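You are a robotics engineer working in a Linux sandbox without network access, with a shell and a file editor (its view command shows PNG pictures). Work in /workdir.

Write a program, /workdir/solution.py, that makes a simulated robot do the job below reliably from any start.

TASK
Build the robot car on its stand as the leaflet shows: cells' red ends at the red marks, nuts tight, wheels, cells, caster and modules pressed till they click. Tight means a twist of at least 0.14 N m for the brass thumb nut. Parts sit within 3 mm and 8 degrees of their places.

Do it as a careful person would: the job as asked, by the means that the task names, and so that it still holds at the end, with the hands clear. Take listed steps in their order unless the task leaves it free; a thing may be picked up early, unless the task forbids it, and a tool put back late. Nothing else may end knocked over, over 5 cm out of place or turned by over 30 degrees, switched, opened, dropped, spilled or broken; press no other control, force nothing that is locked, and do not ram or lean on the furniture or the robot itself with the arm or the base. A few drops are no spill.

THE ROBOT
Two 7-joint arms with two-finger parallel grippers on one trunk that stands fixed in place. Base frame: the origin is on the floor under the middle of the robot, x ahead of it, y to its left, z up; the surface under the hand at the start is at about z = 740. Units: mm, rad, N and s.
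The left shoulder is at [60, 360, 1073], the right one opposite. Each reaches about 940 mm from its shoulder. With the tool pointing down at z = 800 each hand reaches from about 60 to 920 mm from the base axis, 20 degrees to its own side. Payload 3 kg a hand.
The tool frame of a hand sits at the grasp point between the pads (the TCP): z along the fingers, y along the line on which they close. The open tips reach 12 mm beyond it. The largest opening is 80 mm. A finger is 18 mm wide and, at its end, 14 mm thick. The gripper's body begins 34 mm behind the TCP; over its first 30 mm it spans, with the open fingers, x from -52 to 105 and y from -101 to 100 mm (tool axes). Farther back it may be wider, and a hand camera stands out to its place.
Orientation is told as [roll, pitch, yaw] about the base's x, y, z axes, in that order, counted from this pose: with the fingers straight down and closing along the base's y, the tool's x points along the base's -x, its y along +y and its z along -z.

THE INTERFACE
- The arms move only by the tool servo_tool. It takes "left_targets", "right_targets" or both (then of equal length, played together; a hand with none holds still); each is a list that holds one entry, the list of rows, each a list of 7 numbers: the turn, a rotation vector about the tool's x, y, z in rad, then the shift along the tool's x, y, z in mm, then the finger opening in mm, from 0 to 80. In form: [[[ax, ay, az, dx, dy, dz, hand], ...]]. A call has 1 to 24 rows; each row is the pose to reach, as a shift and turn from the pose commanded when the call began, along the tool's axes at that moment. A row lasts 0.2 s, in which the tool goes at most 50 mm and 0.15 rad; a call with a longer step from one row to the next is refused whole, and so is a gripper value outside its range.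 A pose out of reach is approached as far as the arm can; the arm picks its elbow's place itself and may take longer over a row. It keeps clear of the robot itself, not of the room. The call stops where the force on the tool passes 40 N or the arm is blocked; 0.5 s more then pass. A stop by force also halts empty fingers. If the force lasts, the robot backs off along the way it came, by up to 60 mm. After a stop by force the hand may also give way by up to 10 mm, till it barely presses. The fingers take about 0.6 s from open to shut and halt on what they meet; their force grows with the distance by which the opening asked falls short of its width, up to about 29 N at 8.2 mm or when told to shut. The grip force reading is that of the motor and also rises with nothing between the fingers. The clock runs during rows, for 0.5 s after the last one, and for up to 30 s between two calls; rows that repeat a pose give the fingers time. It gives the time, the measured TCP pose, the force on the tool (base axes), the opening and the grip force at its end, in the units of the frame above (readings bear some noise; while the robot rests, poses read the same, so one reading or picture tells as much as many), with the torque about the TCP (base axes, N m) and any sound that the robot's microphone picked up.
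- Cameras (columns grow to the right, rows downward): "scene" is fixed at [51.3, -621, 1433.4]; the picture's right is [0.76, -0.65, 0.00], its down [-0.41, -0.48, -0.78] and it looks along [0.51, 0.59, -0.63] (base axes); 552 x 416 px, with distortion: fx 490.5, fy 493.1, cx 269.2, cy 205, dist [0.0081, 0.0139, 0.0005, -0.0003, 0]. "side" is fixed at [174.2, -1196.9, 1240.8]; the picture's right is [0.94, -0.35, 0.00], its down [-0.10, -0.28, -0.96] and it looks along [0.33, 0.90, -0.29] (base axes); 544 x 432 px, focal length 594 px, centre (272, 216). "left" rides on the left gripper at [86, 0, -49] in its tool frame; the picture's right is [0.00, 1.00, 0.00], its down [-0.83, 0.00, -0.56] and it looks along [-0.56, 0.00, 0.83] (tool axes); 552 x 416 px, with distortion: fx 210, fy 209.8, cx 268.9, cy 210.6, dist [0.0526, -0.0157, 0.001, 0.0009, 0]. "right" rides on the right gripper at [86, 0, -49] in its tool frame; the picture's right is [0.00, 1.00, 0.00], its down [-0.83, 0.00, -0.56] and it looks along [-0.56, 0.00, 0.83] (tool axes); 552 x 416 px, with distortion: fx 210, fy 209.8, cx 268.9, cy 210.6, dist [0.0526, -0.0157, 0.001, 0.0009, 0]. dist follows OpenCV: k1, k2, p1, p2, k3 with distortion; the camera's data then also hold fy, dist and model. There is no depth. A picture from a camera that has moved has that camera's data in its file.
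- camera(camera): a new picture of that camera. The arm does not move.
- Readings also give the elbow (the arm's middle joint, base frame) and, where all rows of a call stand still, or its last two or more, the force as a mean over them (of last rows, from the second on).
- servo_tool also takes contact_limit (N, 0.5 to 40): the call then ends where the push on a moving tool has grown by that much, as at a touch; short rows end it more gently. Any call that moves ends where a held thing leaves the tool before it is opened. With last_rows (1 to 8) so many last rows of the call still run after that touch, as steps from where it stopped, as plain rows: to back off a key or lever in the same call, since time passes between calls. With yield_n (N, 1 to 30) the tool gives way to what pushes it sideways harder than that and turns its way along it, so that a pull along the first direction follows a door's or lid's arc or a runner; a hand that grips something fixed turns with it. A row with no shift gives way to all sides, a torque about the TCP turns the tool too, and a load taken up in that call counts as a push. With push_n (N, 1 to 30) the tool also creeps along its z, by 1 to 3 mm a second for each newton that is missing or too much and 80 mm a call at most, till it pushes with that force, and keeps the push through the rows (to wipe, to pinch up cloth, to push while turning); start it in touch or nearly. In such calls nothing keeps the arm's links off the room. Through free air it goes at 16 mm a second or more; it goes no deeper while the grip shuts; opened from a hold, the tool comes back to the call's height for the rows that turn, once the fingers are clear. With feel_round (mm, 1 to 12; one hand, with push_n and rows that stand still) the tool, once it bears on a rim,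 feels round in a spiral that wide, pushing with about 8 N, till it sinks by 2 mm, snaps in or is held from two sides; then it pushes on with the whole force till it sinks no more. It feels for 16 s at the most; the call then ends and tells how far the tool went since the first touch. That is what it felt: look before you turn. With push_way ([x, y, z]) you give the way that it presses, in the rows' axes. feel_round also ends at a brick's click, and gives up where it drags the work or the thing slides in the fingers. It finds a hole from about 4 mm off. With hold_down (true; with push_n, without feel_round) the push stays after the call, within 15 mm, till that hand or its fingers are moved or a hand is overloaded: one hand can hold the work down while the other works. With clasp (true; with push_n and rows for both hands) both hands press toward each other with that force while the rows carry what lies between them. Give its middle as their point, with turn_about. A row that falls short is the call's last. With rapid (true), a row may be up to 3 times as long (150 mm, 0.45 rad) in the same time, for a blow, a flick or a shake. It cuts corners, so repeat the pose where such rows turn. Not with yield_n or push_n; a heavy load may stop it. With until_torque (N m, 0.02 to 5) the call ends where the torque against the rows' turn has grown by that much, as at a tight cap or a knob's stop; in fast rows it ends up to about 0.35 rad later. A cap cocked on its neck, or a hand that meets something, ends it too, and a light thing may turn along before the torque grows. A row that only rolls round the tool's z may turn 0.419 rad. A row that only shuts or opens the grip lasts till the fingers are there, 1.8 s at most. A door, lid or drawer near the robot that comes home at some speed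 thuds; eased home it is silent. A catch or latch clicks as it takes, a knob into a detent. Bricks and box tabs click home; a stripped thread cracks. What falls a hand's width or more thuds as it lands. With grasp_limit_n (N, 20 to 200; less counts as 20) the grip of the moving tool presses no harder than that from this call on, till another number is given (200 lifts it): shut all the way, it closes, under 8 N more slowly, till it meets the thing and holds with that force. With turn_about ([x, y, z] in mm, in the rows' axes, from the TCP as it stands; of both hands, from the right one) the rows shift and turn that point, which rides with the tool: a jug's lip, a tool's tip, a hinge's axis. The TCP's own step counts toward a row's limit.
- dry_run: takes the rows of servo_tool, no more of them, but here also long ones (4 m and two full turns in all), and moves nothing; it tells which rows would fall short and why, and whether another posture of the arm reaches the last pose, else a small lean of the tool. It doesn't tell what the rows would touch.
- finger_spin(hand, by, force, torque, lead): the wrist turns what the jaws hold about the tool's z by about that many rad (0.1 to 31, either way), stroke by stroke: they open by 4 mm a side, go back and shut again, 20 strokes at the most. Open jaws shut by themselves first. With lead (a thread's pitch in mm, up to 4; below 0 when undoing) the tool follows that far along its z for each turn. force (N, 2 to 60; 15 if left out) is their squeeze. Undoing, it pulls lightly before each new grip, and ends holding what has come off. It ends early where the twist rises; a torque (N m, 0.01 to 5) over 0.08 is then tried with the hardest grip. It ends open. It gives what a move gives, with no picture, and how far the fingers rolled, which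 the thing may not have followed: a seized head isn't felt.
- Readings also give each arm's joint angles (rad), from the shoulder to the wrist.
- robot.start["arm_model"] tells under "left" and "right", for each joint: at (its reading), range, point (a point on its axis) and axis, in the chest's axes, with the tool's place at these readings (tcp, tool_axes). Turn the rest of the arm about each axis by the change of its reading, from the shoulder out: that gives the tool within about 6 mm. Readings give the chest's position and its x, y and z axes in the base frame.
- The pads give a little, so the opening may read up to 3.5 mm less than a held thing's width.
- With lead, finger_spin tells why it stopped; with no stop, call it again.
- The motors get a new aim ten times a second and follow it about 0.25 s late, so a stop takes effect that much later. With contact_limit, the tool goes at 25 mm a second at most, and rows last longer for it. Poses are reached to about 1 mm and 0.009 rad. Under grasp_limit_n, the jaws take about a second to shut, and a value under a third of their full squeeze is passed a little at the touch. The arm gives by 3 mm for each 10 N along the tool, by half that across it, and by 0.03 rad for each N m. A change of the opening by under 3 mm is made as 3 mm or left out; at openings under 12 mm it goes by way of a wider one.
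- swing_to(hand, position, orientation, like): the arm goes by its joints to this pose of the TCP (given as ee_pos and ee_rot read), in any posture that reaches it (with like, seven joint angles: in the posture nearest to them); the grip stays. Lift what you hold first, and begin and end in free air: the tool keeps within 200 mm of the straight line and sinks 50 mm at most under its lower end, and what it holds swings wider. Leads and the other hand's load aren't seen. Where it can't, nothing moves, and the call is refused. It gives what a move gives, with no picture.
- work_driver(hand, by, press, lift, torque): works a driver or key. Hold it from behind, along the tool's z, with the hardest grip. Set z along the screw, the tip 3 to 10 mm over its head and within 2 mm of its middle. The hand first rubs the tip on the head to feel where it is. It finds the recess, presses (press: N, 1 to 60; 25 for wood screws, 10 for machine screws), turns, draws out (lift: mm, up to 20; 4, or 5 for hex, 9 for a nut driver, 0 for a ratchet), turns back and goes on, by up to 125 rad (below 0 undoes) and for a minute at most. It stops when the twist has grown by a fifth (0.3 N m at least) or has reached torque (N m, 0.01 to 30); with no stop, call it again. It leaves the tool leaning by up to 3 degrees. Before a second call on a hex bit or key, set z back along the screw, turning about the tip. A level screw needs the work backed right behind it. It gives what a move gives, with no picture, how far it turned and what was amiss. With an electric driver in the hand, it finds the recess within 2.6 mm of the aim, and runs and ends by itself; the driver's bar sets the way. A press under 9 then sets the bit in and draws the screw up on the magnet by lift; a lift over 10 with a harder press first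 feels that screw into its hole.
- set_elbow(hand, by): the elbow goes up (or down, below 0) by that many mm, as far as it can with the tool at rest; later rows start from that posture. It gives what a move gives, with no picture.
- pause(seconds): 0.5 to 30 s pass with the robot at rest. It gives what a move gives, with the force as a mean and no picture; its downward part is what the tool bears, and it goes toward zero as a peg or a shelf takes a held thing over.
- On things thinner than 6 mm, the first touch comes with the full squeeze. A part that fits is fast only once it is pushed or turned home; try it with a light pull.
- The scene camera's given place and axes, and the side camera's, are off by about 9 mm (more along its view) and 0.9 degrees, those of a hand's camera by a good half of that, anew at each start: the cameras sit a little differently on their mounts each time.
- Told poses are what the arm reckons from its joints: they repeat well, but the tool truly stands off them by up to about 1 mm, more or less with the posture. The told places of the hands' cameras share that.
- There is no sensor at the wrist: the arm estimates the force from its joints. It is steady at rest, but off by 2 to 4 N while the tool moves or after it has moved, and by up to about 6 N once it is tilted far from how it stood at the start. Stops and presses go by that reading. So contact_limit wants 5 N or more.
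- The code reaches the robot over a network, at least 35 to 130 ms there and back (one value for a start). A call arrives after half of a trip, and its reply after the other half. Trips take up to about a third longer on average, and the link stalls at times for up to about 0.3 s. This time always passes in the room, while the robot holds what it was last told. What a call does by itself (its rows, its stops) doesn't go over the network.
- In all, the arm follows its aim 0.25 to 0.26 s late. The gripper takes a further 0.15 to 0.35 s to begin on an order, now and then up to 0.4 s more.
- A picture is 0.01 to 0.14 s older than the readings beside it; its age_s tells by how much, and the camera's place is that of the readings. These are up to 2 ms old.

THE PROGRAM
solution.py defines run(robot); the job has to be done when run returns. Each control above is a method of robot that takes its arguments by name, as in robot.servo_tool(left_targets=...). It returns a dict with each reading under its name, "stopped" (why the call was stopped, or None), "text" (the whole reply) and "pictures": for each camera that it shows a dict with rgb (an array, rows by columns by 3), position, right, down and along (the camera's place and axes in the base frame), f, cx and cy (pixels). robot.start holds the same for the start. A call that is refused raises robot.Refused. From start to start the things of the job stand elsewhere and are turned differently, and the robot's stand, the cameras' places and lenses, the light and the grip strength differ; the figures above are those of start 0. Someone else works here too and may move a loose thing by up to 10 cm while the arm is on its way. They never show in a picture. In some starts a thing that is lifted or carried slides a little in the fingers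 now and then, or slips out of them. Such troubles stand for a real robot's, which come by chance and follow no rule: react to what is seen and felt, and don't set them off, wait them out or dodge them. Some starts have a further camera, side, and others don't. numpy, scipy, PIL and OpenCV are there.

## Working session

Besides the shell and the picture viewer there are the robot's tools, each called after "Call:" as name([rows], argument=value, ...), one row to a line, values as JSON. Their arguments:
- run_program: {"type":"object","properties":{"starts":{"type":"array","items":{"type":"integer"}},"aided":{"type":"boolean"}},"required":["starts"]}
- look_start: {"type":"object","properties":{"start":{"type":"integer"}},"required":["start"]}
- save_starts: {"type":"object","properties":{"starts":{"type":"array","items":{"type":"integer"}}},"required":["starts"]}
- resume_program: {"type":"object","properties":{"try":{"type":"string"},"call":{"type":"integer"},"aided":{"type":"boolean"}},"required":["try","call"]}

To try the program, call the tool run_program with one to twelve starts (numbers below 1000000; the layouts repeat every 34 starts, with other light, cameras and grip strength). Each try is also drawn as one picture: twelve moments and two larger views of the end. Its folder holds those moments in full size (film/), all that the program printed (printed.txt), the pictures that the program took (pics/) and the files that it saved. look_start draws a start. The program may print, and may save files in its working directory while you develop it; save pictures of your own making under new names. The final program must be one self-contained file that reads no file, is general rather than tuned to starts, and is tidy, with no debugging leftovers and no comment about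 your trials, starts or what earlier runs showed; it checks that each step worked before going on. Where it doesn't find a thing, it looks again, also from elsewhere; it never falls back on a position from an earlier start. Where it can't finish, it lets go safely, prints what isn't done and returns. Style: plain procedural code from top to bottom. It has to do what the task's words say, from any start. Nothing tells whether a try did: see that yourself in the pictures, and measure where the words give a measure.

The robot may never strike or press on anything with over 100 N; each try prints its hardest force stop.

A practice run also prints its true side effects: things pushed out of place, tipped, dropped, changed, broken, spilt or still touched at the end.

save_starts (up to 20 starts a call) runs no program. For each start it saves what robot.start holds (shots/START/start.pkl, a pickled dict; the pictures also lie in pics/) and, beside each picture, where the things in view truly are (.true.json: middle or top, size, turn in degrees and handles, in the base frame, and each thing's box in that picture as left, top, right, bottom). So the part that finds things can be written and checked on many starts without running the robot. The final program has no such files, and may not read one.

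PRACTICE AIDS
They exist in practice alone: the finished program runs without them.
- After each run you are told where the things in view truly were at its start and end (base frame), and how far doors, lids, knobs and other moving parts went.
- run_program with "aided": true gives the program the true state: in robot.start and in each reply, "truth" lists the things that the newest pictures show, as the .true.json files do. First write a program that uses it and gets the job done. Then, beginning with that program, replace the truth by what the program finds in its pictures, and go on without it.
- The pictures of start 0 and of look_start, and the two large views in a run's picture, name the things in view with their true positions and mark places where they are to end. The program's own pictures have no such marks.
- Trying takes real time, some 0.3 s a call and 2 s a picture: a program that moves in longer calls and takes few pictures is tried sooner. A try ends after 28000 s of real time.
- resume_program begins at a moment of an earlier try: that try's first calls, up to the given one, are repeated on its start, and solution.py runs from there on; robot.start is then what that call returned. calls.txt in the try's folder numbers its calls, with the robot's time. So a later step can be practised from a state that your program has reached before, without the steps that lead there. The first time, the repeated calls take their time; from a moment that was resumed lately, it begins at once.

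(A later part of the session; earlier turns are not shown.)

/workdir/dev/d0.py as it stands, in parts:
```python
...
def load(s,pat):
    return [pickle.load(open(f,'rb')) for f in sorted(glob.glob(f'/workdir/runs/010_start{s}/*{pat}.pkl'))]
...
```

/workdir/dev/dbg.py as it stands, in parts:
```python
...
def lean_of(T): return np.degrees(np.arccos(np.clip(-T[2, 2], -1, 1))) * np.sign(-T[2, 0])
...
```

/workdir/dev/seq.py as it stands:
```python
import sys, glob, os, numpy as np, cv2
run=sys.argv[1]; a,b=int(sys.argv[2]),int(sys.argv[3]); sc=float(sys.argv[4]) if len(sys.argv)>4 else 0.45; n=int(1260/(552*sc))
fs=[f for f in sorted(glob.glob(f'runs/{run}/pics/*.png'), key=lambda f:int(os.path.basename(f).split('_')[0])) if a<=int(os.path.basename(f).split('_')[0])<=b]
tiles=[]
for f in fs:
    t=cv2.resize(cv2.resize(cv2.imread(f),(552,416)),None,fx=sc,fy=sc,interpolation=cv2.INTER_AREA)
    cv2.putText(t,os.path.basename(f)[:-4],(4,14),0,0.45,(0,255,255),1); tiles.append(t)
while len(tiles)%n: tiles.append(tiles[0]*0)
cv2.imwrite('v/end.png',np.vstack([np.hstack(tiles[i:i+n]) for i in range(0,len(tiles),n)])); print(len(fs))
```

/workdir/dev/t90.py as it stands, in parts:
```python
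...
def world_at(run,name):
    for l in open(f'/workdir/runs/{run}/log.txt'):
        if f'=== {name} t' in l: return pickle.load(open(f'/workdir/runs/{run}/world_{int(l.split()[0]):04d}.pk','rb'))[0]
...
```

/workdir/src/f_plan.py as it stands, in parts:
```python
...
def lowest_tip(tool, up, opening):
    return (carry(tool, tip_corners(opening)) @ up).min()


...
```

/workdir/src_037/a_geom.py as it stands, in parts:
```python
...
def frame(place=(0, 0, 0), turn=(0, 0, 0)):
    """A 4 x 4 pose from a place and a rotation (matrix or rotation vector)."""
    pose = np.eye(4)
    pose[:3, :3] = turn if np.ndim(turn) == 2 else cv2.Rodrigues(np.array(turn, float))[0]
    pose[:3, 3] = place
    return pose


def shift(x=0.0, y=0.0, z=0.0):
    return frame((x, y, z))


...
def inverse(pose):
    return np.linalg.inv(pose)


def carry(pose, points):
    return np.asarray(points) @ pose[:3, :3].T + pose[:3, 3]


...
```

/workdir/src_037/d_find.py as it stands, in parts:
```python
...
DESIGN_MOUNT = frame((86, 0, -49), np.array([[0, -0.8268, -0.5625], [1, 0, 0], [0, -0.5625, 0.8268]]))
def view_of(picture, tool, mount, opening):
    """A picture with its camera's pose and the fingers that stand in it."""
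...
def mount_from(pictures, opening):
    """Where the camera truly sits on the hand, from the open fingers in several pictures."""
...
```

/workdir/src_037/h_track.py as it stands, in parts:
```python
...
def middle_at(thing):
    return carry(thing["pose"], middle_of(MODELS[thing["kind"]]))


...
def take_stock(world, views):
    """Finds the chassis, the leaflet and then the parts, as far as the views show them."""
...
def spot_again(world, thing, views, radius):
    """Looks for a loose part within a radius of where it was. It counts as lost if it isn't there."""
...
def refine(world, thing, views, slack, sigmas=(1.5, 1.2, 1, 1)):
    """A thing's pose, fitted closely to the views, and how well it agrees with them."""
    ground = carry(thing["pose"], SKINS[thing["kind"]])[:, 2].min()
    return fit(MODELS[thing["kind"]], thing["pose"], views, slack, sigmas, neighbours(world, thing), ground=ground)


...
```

```bash
cd /workdir; python dev/seq.py 037_start106 150 260 0.37; cp v/end.png v/e106.png; python dev/seq.py 037_start112 60 340 0.3; cp v/end.png v/e112.png; python dev/seq.py 037_start109 480 940 0.22; cp v/end.png v/e109.png; cat > dev/pat.py <<'E'
import sys
L=[l.split() for l in open(f'runs/{sys.argv[1]}/calls.txt') if l[0].isdigit()]
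s=''
for i,l in enumerate(L):
    k={'servo_tool':'s','camera':'C','swing_to':'W','pause':'p','finger_spin':'F'}.get(l[3],'?')
    if i%100==0: s+=f'\n{l[0]} {l[1]} '
    s+=k
print(s)
E
python dev/pat.py 037_start106; python dev/pat.py 037_start112; python dev/pat.py 037_start109; cat src/h_track.py
```

```text
20
56
104

1 2.3 WpWpCWpCWpCWpCWpCWpWpCWpCWpCWpCsWpCsCssCsssssCsWWpCsssssCWpWpCsCssWWpCsCssCsssssCsWWWWpCsCssssssssss
101 164.4 ssWpWWpCsCssWpCsCssCsssssCsWpCsCssssssssWpssssssssssWpCsCssWpCsCssCssWpCsCsWpCsCsWpCsCsWpCsCsWpCsCsW
201 307.2 WpCsCsWWp

1 2.5 WpWpCWpCWpCWpCWpCWpWpCWpCWpCWpCsWpWWpCsCssCsssssCsWWpsssssCsWpWWpCsCssCsssssssWpCsCssWpCsCssCsssssss
101 166.9 WpCsCssWpCsCssWpCsCssWpCsCssCsssssssWpCsCssWpCsCssCsssssssWpCsCssWpCsCssCsssssssWpCsCssWpCsCssCsssss
201 305.3 ssWpCsCssWpCsCssCsssssssWpCsCssWpCsCssCsssssssWpCsCssWpCsCssCsssssssWpCsCssWpCsCssCsssssssWpCsCssWpC
301 453.6 sCssCsssssCsWpCssWp

1 1.8 WpWpCWpCWpCWpCWpCWpWpCWpCWpCWpCsWpCsCssCsssssCsWpCsssssCsWWWWpCsCssWWWWpCsCssWWWWpCsCssWWWWpCsCssCss
101 155.4 sssCsWWWWpCsCsssssssssssssWWWpCsCssWpCsCssCsssssCsWpCsCssssssssWpssssssssWpCsCssWpCsCssCsssssCsWpCsC
201 303.9 sssssssWpsssssssssWpCsCssWpCsCssWWpCsCssCsssssCsWWWpCsssssCWpWWWpCsCssCsssssCssWpsssssCsWpCsCssWWpWW
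301 463.5 pCsCssCsssssCsWWWpCsssssCsWWpCsCssWpCsCssCsssssCsWWpCsCsssssssWpCsCsWpCsCsWpCsCssCsssssCsssWpCsCsWpC
401 612.5 sCsWpCsCssCsssssCsWssWpCsCsWpCsCsWpCsCssCsssssCsWWpCsssssCWpWWpCsCssCsssssCssssWWWpCsssssCsWpWWpCsCs
501 773.2 sWpCsCssCsssssCsWWpCsCssssssssWpCsCsWpCsCssCsssssCsWWWWpCsssssCsWpCsCsWpCsCssCsssssCsWpCssCsssssssss
601 915.1 sssssWWpCsCssCsssssCsWWWWpCsssssCsWWWWpCsCsWpCsCssCsssssCsWWpCssCssssssssssssssWpCsCssWpCsCssCsssssC
701 1054.6 sWssWpsCssCWpCsCsWpCsCsWpCsCsWpCsCsWpCsCsWpCsCsWpCsCsWpCsCsWpCsCsWWWWpCsCsWpCsCsWpCsCsWpCsCssWpWpCsC
801 1358.5 sWpWpCsCsWpCsCsWpCsCsWpWpCsCsWpWpCsCsWpWpCsCsWpWpCsCsWpWpCsCsWpWpCsCsWp


# ---------------------------------------------------------------- keeping track of the things

COUNTS = {kind: 2 if kind in ("motor", "wheel", "cell", "lamp", "nut") else 1 for kind in KINDS}
STATIONS = [("right", 450, -130, 960, 0, 0), ("right", 450, -420, 960, 0, 0), ("right", 740, -420, 960, 0, 0),
            ("right", 700, -130, 980, 0, 10), ("right", 580, 0, 980, 0, 10),
            ("left", 450, 280, 960, 0, 0), ("left", 700, 260, 980, 0, 10), ("left", 640, 250, 960, 70, 10), ("left", 500, 250, 960, 90, 10)]


def middle_at(thing):
    return carry(thing["pose"], middle_of(MODELS[thing["kind"]]))


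def drawn(things):
    return [(MODELS[thing["kind"]], thing["pose"]) for thing in things
            if thing["kind"] != "board" and thing["state"] not in ("held", "lost")]


def neighbours(world, thing):
    """The other things that may hide a thing or touch its outline."""
    return drawn([other for other in world["things"] if other is not thing and length(middle_at(other) - middle_at(thing)) < 250])


def on_table(world, place):
    if "car" not in world:
        return 450 < place[0] < 900 and abs(place[1]) < 300
    x, y, _ = carry(inverse(world["car"]["pose"]), place)
    in_room = room_gaps(world, np.r_[place[:2], TABLE + 10][None])[0] > -5 and place[0] > 250 and y > -600
    return in_room and (abs(y) > 53 or abs(x + 24) > 88)


def nearest_rest(kind, pose):
    return min((rest for rest, _, _ in KINDS[kind][1]), key=lambda rest: tilt_between(kind, rest, pose))


def may_lean(thing):
    """Whether a part's tilt has to be measured, because its way of resting does not tell it."""
    return thing["kind"] in ASKEW or tilt_between(thing["kind"], nearest_rest(thing["kind"], thing["pose"]), thing["pose"]) > 2


def settled(world, kind, pose):
    """A found pose, set to the way of resting that it is close to."""
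    rest, middle = nearest_rest(kind, pose), carry(pose, middle_of(MODELS[kind]))
    floor = floor_at(world, kind, middle)
    if kind == "chassis":
        return frame(pose[:3, 3]) @ spin(Z, heading(pose[:2, 0]))
    tilt, lowest = tilt_between(kind, rest, pose), carry(pose, SKINS[kind])[:, 2].min()
    sunk = lowest < TABLE - 2 and tilt < 20 and kind not in ASKEW
    if not sunk and (tilt > max(7, 170 / radius_of(kind)) or abs(lowest - floor) > 3):
        return pose
    up = rest[2, :3]
    if kind in ROUND:
        axis, across = ROUND[kind], np.cross(pose[2, :3], ROUND[kind])
        up = (up @ axis) * axis + length(np.cross(up, axis)) * np.cross(axis, across) / length(across)
    pose = frame(turn=np.cross(pose[:3, :3] @ up, Z)) @ pose
    return resting(kind, pose, middle, 0, floor)


def find(world, kind, views, allowed, thing=None):
    """Looks for a part outside what the other known things cover. Gives how clearly the views show one, and its pose."""
    frees = [clear_of(view, drawn([other for other in world["things"] if other is not thing])) for view in views]
    quality, pose = search(kind, views, frees, allowed, functools.partial(floor_at, world), thing and thing["pose"])
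    log("find", kind, quality)
    return quality, None if pose is None else settled(world, kind, pose)


def enter(world, kind, pose, state):
    """Adds a thing to what is known."""
    world["things"].append({"kind": kind, "pose": pose, "state": state, "sure": True, "spots": [], "tries": 0, "vain hunts": 0,
                            "setbacks": 0, "clicks": np.inf, "tight": False})
    return world["things"][-1]


def note_board(world, deck):
    """The wooden board lies under the deck where that is first found."""
    if "board" not in world:
        world["board"] = enter(world, "board", deck, "fixed")


def take_stock(world, views):
    """Finds the chassis, the leaflet and then the parts, as far as the views show them."""
    for kind, count in COUNTS.items():
        for _ in range(count):
            quality, pose = find(world, kind, views, functools.partial(on_table, world))
            if kind == "chassis":
                if quality < 0.55:
                    return
                world["car"], world["seated"] = enter(world, kind, pose, "fitted"), [pose]
                world["leaflet"] = find_leaflet(views, [clear_of(view, drawn(world["things"])) for view in views], pose)
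            elif quality < 0.55:
                enter(world, kind, world["car"]["pose"] @ shift(-20, 300 if kind in ("deck", "cell", "caster") else -300), "lost")
            else:
                enter(world, kind, pose, "loose")
                if kind == "deck":
                    note_board(world, pose)


def survey(world, higher):
    """Looks the table over with both hands' cameras, and learns from the same pictures how these sit on the hands."""
    shots = {side: [] for side in world["arms"]}
    for side, x, y, z, yaw, pitch in STATIONS:
        arm = world["arms"][side]
        tool = shift(x, y, z + higher) @ spin(Z, yaw) @ spin(Y, pitch) @ frame(turn=DOWN)
        swing(world, arm, postures(world, arm, tool[None], cloud_of([]), 0)[1][0])
        shots[side].append((picture_from(world, arm), arm["tool"]))
    views = []
    for side, arm in world["arms"].items():
        arm["mount"] = mount_from([picture for picture, _ in shots[side]], arm["opening"])[0]
        views += [view_of(picture, tool, arm["mount"], arm["opening"]) for picture, tool in shots[side]]
    take_stock(world, views)


def spot_again(world, thing, views, radius):
    """Looks for a loose part within a radius of where it was. It counts as lost if it isn't there."""
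    kind, last, middle = thing["kind"], thing["pose"], middle_at(thing)
    finds = [] if on_car(world, thing) else [find(world, kind, views, lambda place: length((place - middle)[:2]) < radius, thing)]
    if best_of(finds)[0] < 0.6:
        finds.append(judge_near(kind, [last], views, neighbours(world, thing)))
        log("near", finds[-1][0])
    quality, pose = best_of(finds)
    if quality < 0.5:
        thing.update(state="lost", sure=False)
        return False
    if kind == "lamp":
        pose = min((pose @ turn for turn in LAMP_TURNS), key=lambda pose: angle_between(kind, pose, last))
    thing.update(pose=pose, state="loose", sure=thing["sure"] and gap_between(kind, pose, last) < 10)
    return True


def make_sure(world, thing):
    """Looks closely at a part if there is doubt how it lies. Only its bulb tells a lamp's ends and sides apart, so that has to show."""
    kind, views = thing["kind"], []
    for _ in range(0 if thing["sure"] and kind != "lamp" else 3):
        axes = thing["pose"][:3, :3] * (kind == "lamp")
        views = look_at(world, middle_at(thing), 110 + radius_of(kind),
                        lambda way: 15 * abs(way @ axes[:, 2]) + 4 * max(0, -way @ axes[:, 0]) + 5 * way[2]
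                        + 5 * sum(ramp(way @ view["camera"][:3, 2], 0.8, 1) for view in views)) + views
        if not views:
            break
        if not spot_again(world, thing, views[:2], 40):
            raise Surprise("it is not where it was")
        if kind != "lamp":
            break
        pose = refine(world, thing, views, (2, 2, 0.6, 1, 1, 4))[0]
        bulbs = np.array([np.mean([bulb_shown(view, pose @ turn, neighbours(world, thing)) for view in views]) for turn in LAMP_TURNS])
        thing["pose"] = pose @ LAMP_TURNS[bulbs.argmax()]
        log("closely", bulbs * 10)
        show(views, thing, [])
        if bulbs.max() > 0.1 + 1.5 * max(0, np.sort(bulbs)[-2]):
            break
    thing["sure"] = True


def fallen(world, thing):
    """The pose of a part that has dropped straight down from where it was last."""
    others = neighbours(world, thing)
    drops = (shift(z=-drop) @ thing["pose"] for drop in range(0, 400, 3))
    return shift(z=4) @ next(pose for pose in drops if buried(thing["kind"], pose, others) > 0)


def look_for_change(world, thing):
    """Looks at the car again from where its seat was measured, for a part that has fallen onto it."""
    arm, joints, earlier, seat = thing["seen before"]
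    set_fingers(world, arm, 80)
    swing(world, arm, joints)
    views = []
    for before in earlier:
        if has_room(world, arm, before["tool"], 80, cloud_without(world, None)):
            settle(world, arm, before["tool"])
            views.append(look(world, arm))
            views[-1]["changed"] = changes(views[-1], before)
    found = search_among(thing["kind"], views, drawn(world["things"]), thing["pose"], [seat, fallen(world, thing)])
    log("change", found[0], found[1])
    show(views + earlier, {"kind": thing["kind"], "pose": found[1]}, [])
    return found


def hunt(world, thing):
    """Goes over the car and the table from close by, outward from where a part was last seen, till it shows."""
    kind, last, car = thing["kind"], middle_at(thing), world["car"]["pose"][:3, 3]
    best = look_for_change(world, thing) if "seen before" in thing and length((last - car)[:2]) < 220 else (0.0, None)
    table = [car + (x, y, -PLATE) for x in (-250, -70, 110) for y in range(-480, 481, 192)]
    stations = [(place, -Z) for place in [np.r_[last[:2], TABLE]] + sorted(table, key=lambda place: length(place - last))]
    stations[7:7] = [(car + (-24, 0, 0) - 50 * way, way) for way in (X, Y, -Y, -X)]
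    for k, (place, way) in enumerate(stations):
        if best[0] > 0.68:
            break
        views = look_at(world, place, 200, lambda direction: 12 * (1 - direction @ way))
        if views:
            best = best_of([best, find(world, kind, views, functools.partial(on_table, world), thing)])
            if best[0] < 0.68 and (way[2] == 0 or k < 3) and length((last - car)[:2]) < 300:
                quality, pose = search_among(kind, views, drawn(world["things"]), thing["pose"], [])
                log("among", quality)
                best = best_of([best, (quality - 0.12, pose)])
            show(views, {"kind": kind, "pose": shift(*place) if best[1] is None else best[1]}, [])
    thing["vain hunts"] = (thing["vain hunts"] + 1) * (best[0] <= 0.68)
    if best[0] < 0.5 or thing["vain hunts"] > 2:
        raise Failure(f"the {kind} can't be found")
    thing.update(pose=settled(world, kind, best[1]), state="loose", sure=False)
    if kind == "deck":
        note_board(world, thing["pose"])


def refine(world, thing, views, slack, sigmas=(1.5, 1.2, 1, 1)):
    """A thing's pose, fitted closely to the views, and how well it agrees with them."""
    ground = carry(thing["pose"], SKINS[thing["kind"]])[:, 2].min()
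    return fit(MODELS[thing["kind"]], thing["pose"], views, slack, sigmas, neighbours(world, thing), ground=ground)


def is_gone(world, thing, view):
    """Whether a view shows that a thing is not where it is thought to be."""
    kind, pose, others = thing["kind"], thing["pose"], neighbours(world, thing)
    log("there", rating(kind, pose, [view], others), in_sight(view, kind, pose, others))
    return in_sight(view, kind, pose, others) > 0.7 and rating(kind, pose, [view], others) < 0.23


def move_car(world, change):
    for thing in world["things"]:
        if thing["state"] == "fitted":
            thing["pose"] = change @ thing["pose"]


def locate_host(world, host, views):
    """Measures where the car, which has some play on its stand, and the part that takes the next one are, as the working hand sees them."""
    base = world["done"].get("deck", world["car"])
    level = frame((*base["pose"][:2, 3], TABLE + PLATE + POST * (base["kind"] == "deck"))) @ spin(Z, heading(base["pose"][:2, 0]))
    model, others = MODELS[base["kind"]], neighbours(world, base)
    pose, agreement = fit(model, base["pose"], views, (3, 3, 0.5, 0.06, 0.06, 1.5), (2, 1.5, 1.2, 1, 1), others, prior=level, ground=TABLE)
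    leaning, better = fit(model, pose, views, (4, 4, 3, 3, 3, 3), (2.5, 2, 1.5, 1.2, 1, 1), others, ground=TABLE)
    if length(leaning[:2, 2]) > 0.025 and leaning[2, 3] > level[2, 3] + 0.7 and better > agreement + 0.03:
        log("ASKEW", better, np.degrees(leaning[:2, 2]))
        pose = leaning
    log("base", agreement, inverse(base["pose"]) @ pose, pose[:3, 3])
    move_car(world, pose @ inverse(base["pose"]))
    world["seated"] += [world["car"]["pose"]] * (pose is not leaning)
    if host is not base:
        host["pose"] = refine(world, host, views, (0.3, 0.3, 0.3, 0.4, 0.4, 0.4))[0]


def in_hand(arm, view, pose, slack=(2, 0.7, 2, 0.7, 6, 0.7), sigmas=(2.5, 2, 1.5, 1.2, 1, 1)):
    """The held part fitted to a view: its pose in the hand and how well it agrees."""
    kind = arm["load"]["kind"]
    seen, agreement = fit(MODELS[kind], pose, [dict(view, camera=arm["mount"], hand=view["hand"][:1])], slack, sigmas)
    return same_twin(kind, seen, pose), agreement


def locate_load(arm, view):
    """Measures how the held part sits in the hand.

    One camera tells distance poorly, but with the same error each time, so slides are told against a picture taken at the grip.
    Edges behind the part can look like a slide, so that has to fit clearly better than none.
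    """
    load = arm["load"]
    seen, agreement = in_hand(arm, view, load["in hand"] @ inverse(load["gripped"]) @ load["first seen"])
    if agreement < load["first agreement"] - 0.1:
        slides = [shift(x, 0, z) @ spin(Y, turn) for x, z, turn in itertools.product((0, 3, -3), (0, 3, 6), (0, 10, -10))]
        seen, agreement = max((in_hand(arm, view, slide @ load["first seen"]) for slide in slides), key=lambda found: found[1])
    unmoved = in_hand(arm, view, load["first seen"], (0.3, 0.3, 0.3, 0.3, 0.7, 0.3), (1.2, 1, 1))
    if unmoved[1] > agreement - 0.06:
        seen, agreement = unmoved
    if agreement > load["first agreement"] + 0.2:
        load["first seen"] = load["gripped"]
    then, now = (project(view["lens"], carry(inverse(arm["mount"]) @ pose, SKINS[load["kind"]][::5]))
                 for pose in (load["first seen"], seen))
    pixels = np.linalg.norm(now - then, axis=1).mean()
    start = seen @ inverse(load["first seen"]) @ load["gripped"] if pixels > 2 else load["gripped"]
    load["in hand"] = in_hand(arm, view, start, (0.15, 0.7, 0.5, 0.7, 1.5, 0.7), (1.2, 1, 1))[0]
    log("load", agreement, "px", pixels, rel(load["kind"], seen, load["first seen"]), "tight", rel(load["kind"], load["in hand"], load["gripped"]))
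```

View /workdir/v/e106.png

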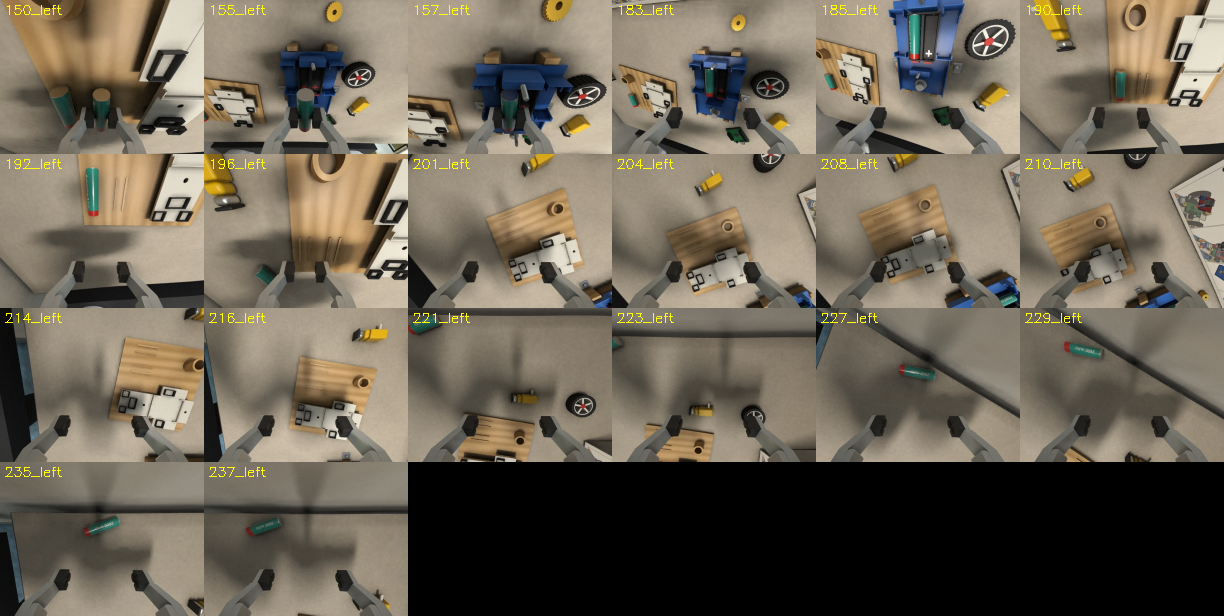

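View /workdir/v/e112.png

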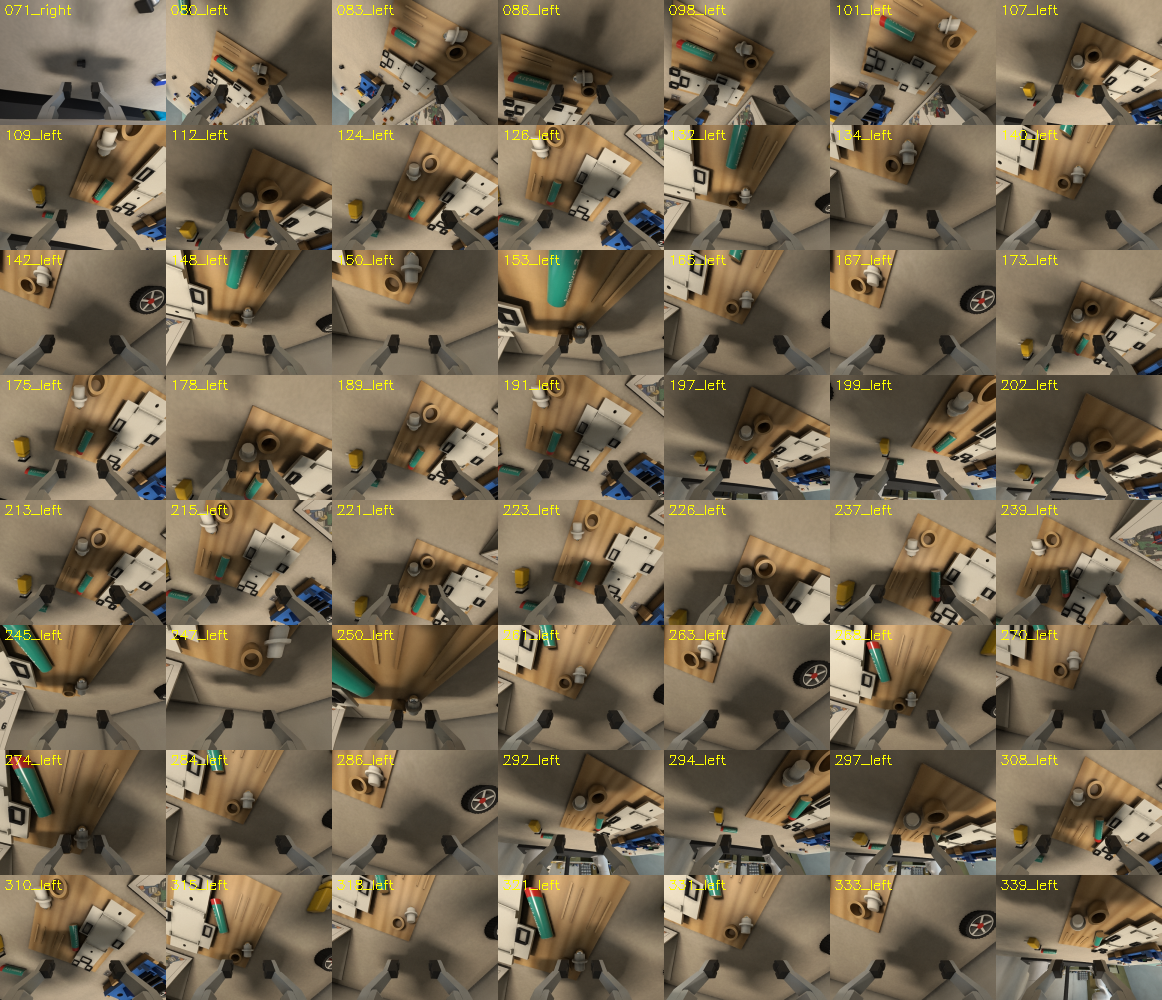

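View /workdir/v/e109.png

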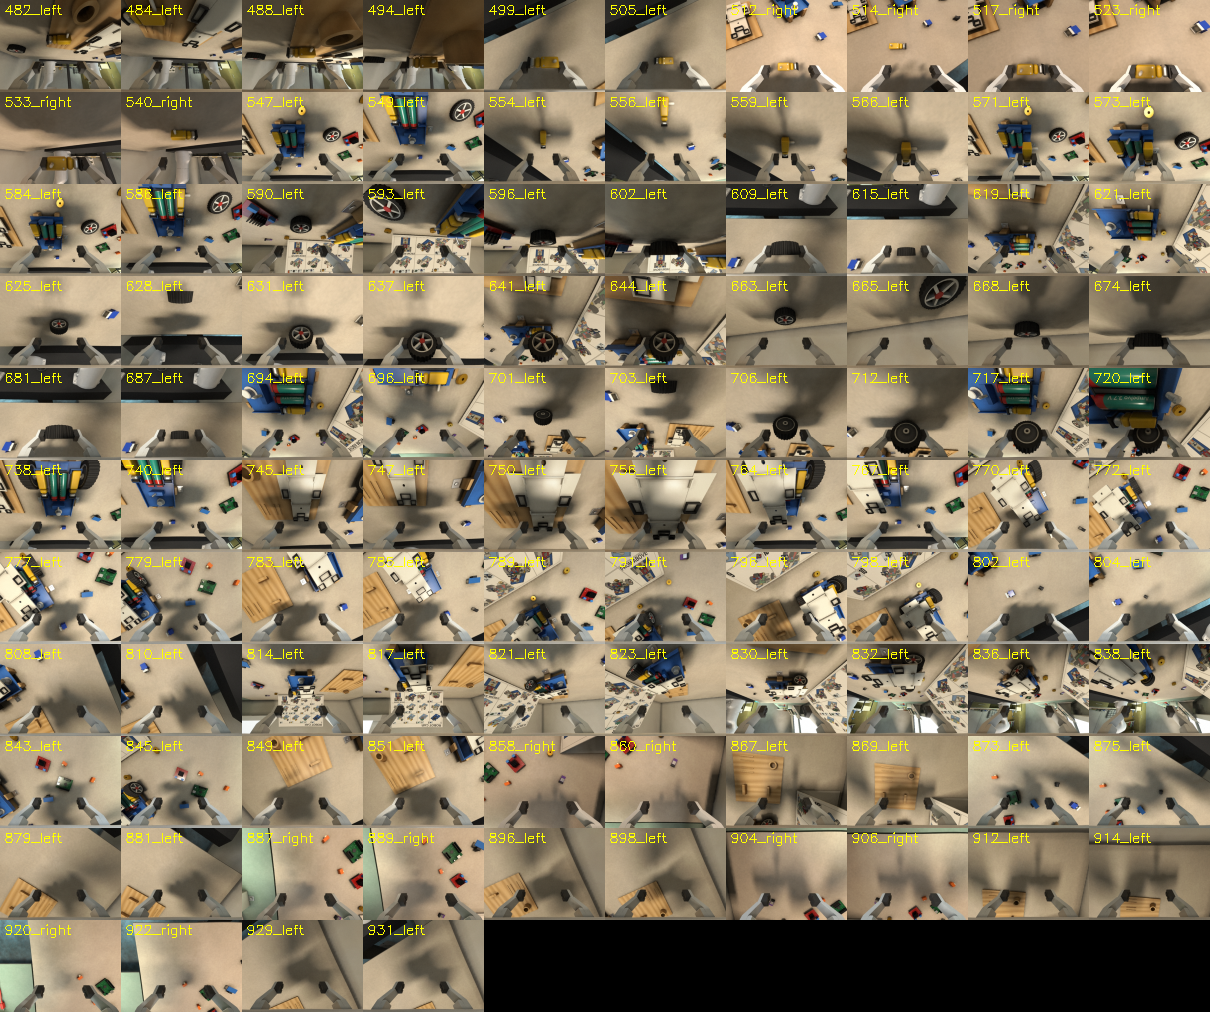

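```bash
cd /workdir/dev; export OMP_NUM_THREADS=1 OPENBLAS_NUM_THREADS=1; cat > rp.py <<'E'
from t90 import *
import os
def pic(run,n):
    f=glob.glob(f'/workdir/runs/{run}/pics/{n:03d}_[lr]*.png')[0]; j=json.load(open(f[:-4]+'.json'))
    j={k:(np.array(v) if isinstance(v,list) else v) for k,v in j.items()}
    j['rgb']=cv2.imread(f)[...,::-1].copy(); j['side']=f.split('_')[-1][:-4]
    j['tool']=frame(j['position'],np.c_[j['right'],j['down'],j['along']])@inverse(DESIGN_MOUNT)
    j['tool']=frame(j['tool'][:3,3],Rotation.from_matrix(j['tool'][:3,:3]).as_matrix())
    return j
def nums(run): return sorted({int(os.path.basename(f).split('_')[0]) for f in glob.glob(f'/workdir/runs/{run}/pics/*_[lr]*.png')})
def rebuilt(run):
    f=f'/workdir/dev/rb_{run}.pkl'
    if os.path.exists(f): return pickle.load(open(f,'rb'))
    start=pickle.load(open('/workdir/shots/0/start.pkl','rb'))
    base=world_at('030_start90','caster')
    w={'arms':base['arms'],'things':[],'done':{},'shunned':[],'clicks':0,'nudges':0}
    P=[pic(run,n) for n in nums(run)[1:10]]; views=[]
    for side,arm in w['arms'].items():
        ps=[p for p in P if p['side']==side]; arm['mount']=mount_from(ps,80)[0]; arm['joints']=arm['parked']; arm['load']=None
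        views+=[view_of(p,p['tool'],arm['mount'],80) for p in ps]
    take_stock(w,views); w['done']['chassis']=w['car']
    pickle.dump(w,open(f,'wb')); return w
def vw(w,run,n,opening=80):
    p=pic(run,n); return dict(view_of(p,p['tool'],w['arms'][p['side']]['mount'],opening),tool=p['tool'])
if __name__=='__main__':
    for r in sys.argv[1:]:
        w=rebuilt(r); print(r,[(t['kind'],t['state'][0],middle_at(t).round().tolist()) for t in w['things'] if t['kind'] in('chassis','caster','cell','deck','board')])
E
(python rp.py 037_start112 > o0.txt 2>&1 &); python rp.py 037_start109 037_start106; cat o0.txt; sed -n '/^def search_among/,/^def find_leaflet/p;/^def judge_near/,/^def /p' ../src/d_find.py | head -120; python - <<'E'
import cv2, numpy as np
R='/workdir/runs/037_start112/pics/'
T=[]
for n,(x,y) in ((86,(300,270)),(98,(335,160)),(112,(270,270)),(124,(275,170)),(153,(285,270)),(178,(272,270)),(226,(272,265)),(250,(272,275))):
    im=cv2.imread(R+f'{n:03d}_left.png')[y-70:y+70,x-75:x+75]; im=(255*(im/255.)**0.7).astype(np.uint8)
    t=cv2.resize(im,None,fx=2.1,fy=2.1,interpolation=cv2.INTER_CUBIC); cv2.putText(t,str(n),(4,16),0,0.55,(0,255,255),2); T.append(t)
cv2.imwrite('/workdir/v/end.png',np.vstack([np.hstack(T[:4]),np.hstack(T[4:])]))
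E
```

```text
037_start109 [('chassis', 'f', [652.0, 29.0, 772.0]), ('deck', 'l', [665.0, 243.0, 763.0]), ('board', 'f', [669.0, 288.0, 753.0]), ('cell', 'l', [597.0, 358.0, 755.0]), ('cell', 'l', [455.0, 338.0, 749.0]), ('caster', 'l', [709.0, 351.0, 758.0])]
037_start106 [('chassis', 'f', [650.0, -71.0, 773.0]), ('deck', 'l', [556.0, 136.0, 763.0]), ('board', 'f', [563.0, 180.0, 753.0]), ('cell', 'l', [524.0, 226.0, 755.0]), ('cell', 'l', [531.0, 271.0, 755.0]), ('caster', 'l', [627.0, 296.0, 754.0])]
037_start112 [('chassis', 'f', [651.0, -21.0, 772.0]), ('deck', 'l', [707.0, 162.0, 763.0]), ('board', 'f', [704.0, 206.0, 753.0]), ('cell', 'l', [494.0, 323.0, 749.0]), ('cell', 'l', [656.0, 242.0, 755.0]), ('caster', 'l', [738.0, 296.0, 756.0])]
def judge_near(kind, poses, views, others):
    """The best that becomes of some likely poses of a part among other things."""
    finds = []
    for pose in poses:
        close = fit(MODELS[kind], pose, views, (2, 2, 3, 3, 3, 3), (2, 1.5, 1.2, 1, 1), others)[0]
        finds.append((0.03 + rating(kind, close, views, others), close))
        ranked = sorted(views, key=lambda view: -in_sight(view, kind, pose, others))
        finds.append(judge_among(kind, match(ranked[0], clear_of(ranked[0], []), kind, pose, 12)[1], ranked, others))
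    return best_of(finds)


def search_among(kind, views, others, last, likely):
def search_among(kind, views, others, last, likely):
    """Looks for a part that lies on or against other things, round where it was last: first in some likely poses, then in any."""
    best, places, middle = judge_near(kind, likely, views, others), [], middle_of(MODELS[kind])
    if kind == "deck":
        return best_of([best] + [judge_among(kind, pose, views, others) for pose in deck_guesses(views, others, last)])
    patches = [(strength, place, view) for view in views for strength, place in strays(view, kind, others)
               if length(place[:2] - last[:2, 3]) < 220]
    for _, place, view in sorted(patches, key=lambda patch: -patch[0]):
        if best[0] > 0.85 or len(places) == 3 or any(length(place - other) < 0.6 * radius_of(kind) for other in places):
            continue
        places.append(place)
        reach = int((0.5 * radius_of(kind) + 5) * view["lens"]["matrix"][0, 0] / length(view["camera"][:3, 3] - place))
        free, tried = clear_of(view, []) & (blur(view.get("changed", view["open"]).astype(np.float32), 3) > 0.1), []
        guesses = [match(view, free, kind, frame(place - carry(pose, middle)) @ pose, reach) for pose in attitudes(kind)]
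        for score, pose in sorted(guesses, key=lambda guess: -guess[0])[:80]:
            if score > max(0.35, 0.6 * best[0]) and len(tried) < 8 and all(angle_between(kind, pose, other) > 30 for other in tried):
                tried.append(pose)
                best = best_of([best, judge_among(kind, pose, [view] + [other for other in views if other is not view], others)])
    return best


def line_strength(views, frees, pose, start, end):
    """How clearly the views show an edge along a line."""
    total = 0.0
    for view, free in zip(views, frees):
        pixels = project(view["lens"], carry(inverse(view["camera"]) @ pose, np.linspace(start, end, 80)))
        way = np.gradient(pixels[:, 0] + 1j * pixels[:, 1])
        columns, rows = np.clip(pixels.round().astype(int), 0, view["lens"]["size"] - 1).T
        grain = grain_in(view)[rows, columns] @ [1, 1j]
        total -= np.mean((grain * np.exp(-2j * np.angle(way))).real * free[rows, columns] * (np.abs(pixels[:, 0] - columns) < 1))
    return total


def find_leaflet(views, frees, car):
```

View /workdir/v/end.png

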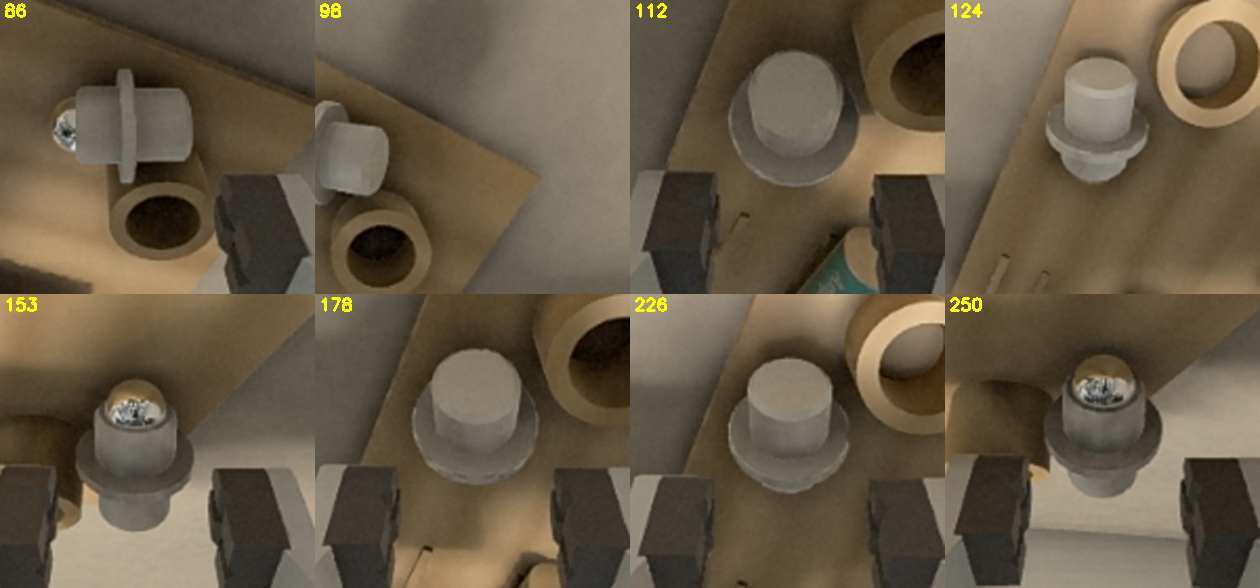

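```bash
cd /workdir/dev; export OMP_NUM_THREADS=1 OPENBLAS_NUM_THREADS=1; sed -n '42,48p;68,80p;92,101p;304,319p' ../runs/037_start112/calls.txt | awk '{printf "%s:%s:%s ", $1,$2,substr($4,1,2)}'; echo; cat ../runs/02[6-8]_*/log.txt ../runs/030_*/log.txt | grep " shut " | awk '{d=$3-$4; k=$4; n[k]++; if(!(k in lo)||d<lo[k])lo[k]=d; if(!(k in hi)||d>hi[k])hi[k]=d; s[k]+=d} END{for(k in n) printf "%s n=%d mean %.1f lo %.1f hi %.1f\n",k,n[k],s[k]/n[k],lo[k],hi[k]}' | sort -n | head -24; cat > t93.py <<'E'
from rp import *
run='037_start112'; w=rebuilt(run); t=next(t for t in w['things'] if t['kind']=='caster')
print('survey',middle_at(t),t['pose'][:3,2])
for a,b,c,o in ((80,83,86,59),(107,109,112,52),(148,150,153,52),(173,175,178,52),(221,223,226,52),(245,247,250,52)):
    V=[vw(w,run,a,o),vw(w,run,b,o)]
    ok=spot_again(w,t,V,37); t['pose']=refine(w,t,V,(2,2,.6,3,3,4))[0]
    goal=shift(z=-22)@pic(run,c)['tool']; g=inverse(t['pose'])@goal
    cup=carry(w['board']['pose'],(36,112,4))
    print(c,ok,middle_at(t).round(1),t['pose'][:3,2].round(2),'pad pt in part',carry(g,(0,0,3.4)).round(1),'closing',g[:3,1].round(2),'lean',round(lean_of(goal)),'cup in tool',carry(inverse(goal),cup).round(),'tipz',round(lowest_tip(goal,Z,30),1),flush=True)
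E
python t93.py; sed -n '/^def deck_guesses/,/^def judge_near/p;/^def judge_among/,/^def /p;/^def rating/,/^def /p' ../src/d_find.py
```

```text
42:77.4:se 43:77.5:ca 44:78.5:se 45:80.1:se 46:81.6:se 47:83.2:se 48:84.1:se 68:116.0:ca 69:118.1:se 70:121.0:se 71:121.1:ca 72:122.9:se 73:124.6:se 74:126.2:se 75:128.2:se 76:129.8:se 77:132.7:se 78:134.4:se 79:135.5:sw 80:136.6:pa 92:152.4:se 93:152.4:ca 94:153.5:se 95:155.1:se 96:156.8:se 97:158.3:se 98:160.2:se 99:163.7:se 100:165.8:se 101:166.9:sw 304:458.1:se 305:458.1:ca 306:459.2:se 307:460.8:se 308:462.5:se 309:464.2:se 310:465.2:se 311:465.4:ca 312:467.0:se 313:469.2:sw 314:470.2:pa 315:470.3:ca 316:471.4:se 317:474.0:se 318:478.5:sw 319:479.5:pa 
11.90 n=80 mean -0.6 lo -0.8 hi -0.3
13.60 n=86 mean -0.7 lo -13.6 hi 0.1
17.30 n=96 mean -1.0 lo -17.3 hi -0.5
17.80 n=104 mean -1.2 lo -17.8 hi 0.7
17.90 n=46 mean -1.3 lo -1.7 hi -0.9
18 n=107 mean -0.8 lo -3.2 hi -0.3
18.70 n=8 mean -1.1 lo -1.4 hi -0.7
19 n=95 mean -1.6 lo -19.0 hi -0.6
20.90 n=9 mean -2.8 lo -20.9 hi 1.7
21.30 n=97 mean -1.5 lo -1.9 hi -0.9
21.70 n=40 mean -0.4 lo -0.6 hi -0.2
27.80 n=14 mean -1.4 lo -1.8 hi -1.0
28.90 n=4 mean -0.7 lo -0.9 hi -0.5
31 n=91 mean -1.0 lo -1.5 hi -0.7
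32.80 n=9 mean -2.1 lo -10.5 hi -0.9
33.90 n=2 mean -0.6 lo -0.8 hi -0.5
35.30 n=8 mean -2.0 lo -8.3 hi -0.8
44.90 n=96 mean -0.7 lo -4.2 hi -0.4
51.60 n=1 mean -0.7 lo -0.7 hi -0.7
52.60 n=46 mean -0.9 lo -1.2 hi -0.4
57.70 n=162 mean -0.7 lo -1.3 hi 9.5
58 n=44 mean -0.7 lo -1.1 hi -0.5
63.80 n=6 mean -0.5 lo -0.8 hi -0.2
64.60 n=5 mean 0.0 lo -0.4 hi 0.6
survey [737.58 296.02 756.33] [0.87 0.48 0.1 ]
86 True [736.  295.3 759.9] [0.89 0.45 0.01] pad pt in part [ 2.1  8.9 -4.5] closing [-0.  0.  1.] lean -9 cup in tool [-26.  16.   6.] tipz 758.9
112 True [730.3 292.2 757.3] [0.82 0.4  0.41] pad pt in part [ 0.4  2.  -9.2] closing [-0.96  0.28 -0.  ] lean -1 cup in tool [27. 25. -2.] tipz 746.7
153 True [730.5 293.5 756.9] [0.8  0.41 0.43] pad pt in part [ 0.4  2.4 -8.9] closing [ 0.89 -0.46  0.01] lean 12 cup in tool [-27. -26.   3.] tipz 745.2
178 True [729.9 294.2 758.1] [0.81 0.39 0.43] pad pt in part [-0.2  2.  -9.4] closing [-0.97  0.24  0.  ] lean -12 cup in tool [28. 27.  3.] tipz 746.0
226 True [730.2 294.2 757.6] [0.82 0.41 0.4 ] pad pt in part [ 0.1  3.5 -9.3] closing [-1.  0. -0.] lean -20 cup in tool [27. 27.  8.] tipz 746.7
250 True [730.2 295.  757.9] [0.82 0.37 0.44] pad pt in part [ 0.4  3.4 -8.8] closing [ 1.   -0.05  0.  ] lean 22 cup in tool [-27. -28.   9.] tipz 746.4
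def rating(kind, pose, views, others):
    """How well a part in this pose agrees with the views that show it: its edges, its colours and any pixels that have changed."""
    total = weight = 0.0
    for view in views:
        window, whole, shown = outline_in(view, MODELS[kind], pose, others, 20)
        share = ramp(shown.sum() / (1 + whole.sum()), 0.25, 0.8)
        agreement = fit(MODELS[kind], pose, [view], (1, 1, 1, 1, 1, 1), (1,), others)[1]
        score = (agreement + match(view, clear_of(view, []), kind, pose, 1)[0]) / 2
        if "changed" in view:
            changed = crop(view["changed"], window)
            score *= 0.5 + 0.7 * (shown & changed).sum() / (1 + (shown | changed).sum())
        total, weight = total + share * score, weight + share
    return total / max(1, weight)


def bulb_shown(view, pose, others):
def deck_guesses(views, others, last):
    """Poses, leaning in any way, in which the deck's dark sockets and pale plate would fall on such pixels.

    A swarm of poses round the last one is thinned out and bred anew, on ever sharper pictures.
    """
    points, random = SKINS["deck"], np.random.default_rng(0)
    rims = points[points[:, 2] > 8.9]
    plate = points[(np.abs(points[:, 2] - DECK) < 0.1) & (cKDTree(rims).query(points)[0] > 9)]
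    marks = [rims[::len(rims) // 40], plate[::len(plate) // 50]]
    maps = [(unexplained(view, BLACK, scene_in(view, others)[1]) * clear_of(view, []),
             likeness(view, GREY) * (1 - likeness(view, BLACK))) for view in views]
    middle, spread = carry(last, points.mean(0)), np.array([110, 110, 35, 60, 28, 70])
    swarm = (*middle[:2], TABLE + 40, 0, 0, heading(last[:2, 0])) + spread * random.uniform(-1, 1, (15000, 6))
    for sigma in (6, 5, 4, 3, 2, 1.5):
        turns, scores = Rotation.from_euler("xyz", swarm[:, 3:], degrees=True).as_matrix(), 0
        for k, spots in enumerate(marks):
            places = ((spots - points.mean(0)) @ turns.transpose(0, 2, 1) + swarm[:, None, :3]).reshape(-1, 3)
            for view, strengths in zip(views, maps):
                pixels = project(view["lens"], carry(inverse(view["camera"]), places)).astype(int)
                columns, rows = np.clip(pixels, -1, view["lens"]["size"]).T + 1
                shown = np.pad(blur(strengths[k].astype(np.float32), sigma), 1, constant_values=0.6 * k)[rows, columns]
                scores = scores + shown.reshape(len(swarm), -1).mean(1)
        order = np.argsort(-scores)
        order = order[np.sort(np.unique((swarm[order] / (spread * sigma / 25)).round(), axis=0, return_index=True)[1])[:100]]
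        poses = [frame(swarm[k, :3], turns[k]) @ frame(-points.mean(0)) for k in order]
        swarm = np.repeat(swarm[order], 100, 0) + sigma * random.normal(0, (0.8, 0.8, 1, 1.2, 0.7, 0.6), (10000, 6))
    return [pose for k, pose in enumerate(poses) if all(gap_between("deck", pose, better) > 12 for better in poses[:k])][:3]


def buried(kind, pose, others):
    """The share of a part that would stick in other things or in the table."""
    points = carry(pose, SKINS[kind][::4])
    depths = [depth_in(body, carry(inverse(place), points)) for model, place in others for body in model]
    return np.mean(np.min(depths + [points[:, 2] - TABLE], 0) < -2)


def judge_among(kind, pose, views, others):
def judge_among(kind, pose, views, others):
    """Fits a guess to the first view, moves it along the line of sight till the others agree, and fits it to all."""
    """Fits a guess to the first view, moves it along the line of sight till the others agree, and fits it to all."""
    pose = fit(MODELS[kind], pose, views[:1], (20, 20, 2, 20, 20, 30), (2.5, 2, 1.5, 1.2), others)[0]
    pose = fit(MODELS[kind], pose, views[:1], (20, 20, 2, 20, 20, 30), (2.5, 2, 1.5, 1.2), others)[0]
    ray = carry(pose, middle_of(MODELS[kind])) - views[0]["camera"][:3, 3]
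    ray = carry(pose, middle_of(MODELS[kind])) - views[0]["camera"][:3, 3]
    poses = [frame(ray * along / length(ray)) @ pose for along in (0, *range(-24, 25, 4))]
    poses = [frame(ray * along / length(ray)) @ pose for along in (0, *range(-24, 25, 4))]
    pose = max(poses, key=lambda pose: sum(match(view, clear_of(view, []), kind, pose, 1)[0] for view in views[1:]))
    pose = max(poses, key=lambda pose: sum(match(view, clear_of(view, []), kind, pose, 1)[0] for view in views[1:]))
    pose = fit(MODELS[kind], pose, views, (6, 6, 6, 15, 15, 15), (2.5, 2, 1.5, 1.2, 1, 1), others)[0]
    pose = fit(MODELS[kind], pose, views, (6, 6, 6, 15, 15, 15), (2.5, 2, 1.5, 1.2, 1, 1), others)[0]
    return rating(kind, pose, views, others) - 2 * buried(kind, pose, others), pose
    return rating(kind, pose, views, others) - 2 * buried(kind, pose, others), pose




def best_of(finds):
def best_of(finds):
    return max(finds, key=lambda find: find[0], default=(0.0, None))


def judge_near(kind, poses, views, others):
```

```bash
cd /workdir; python - <<'E'
import cv2, numpy as np
R='/workdir/runs/037_start109/pics/'
T=[cv2.resize(cv2.imread(R+f'{n:03d}_left.png'),None,fx=.75,fy=.75,interpolation=cv2.INTER_AREA) for n in (764,767,770,772,814,832)]
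cv2.imwrite('/workdir/v/e109.png',np.vstack([np.hstack(T[:3]),np.hstack(T[3:])]))
E
```

```text
(no output)
```

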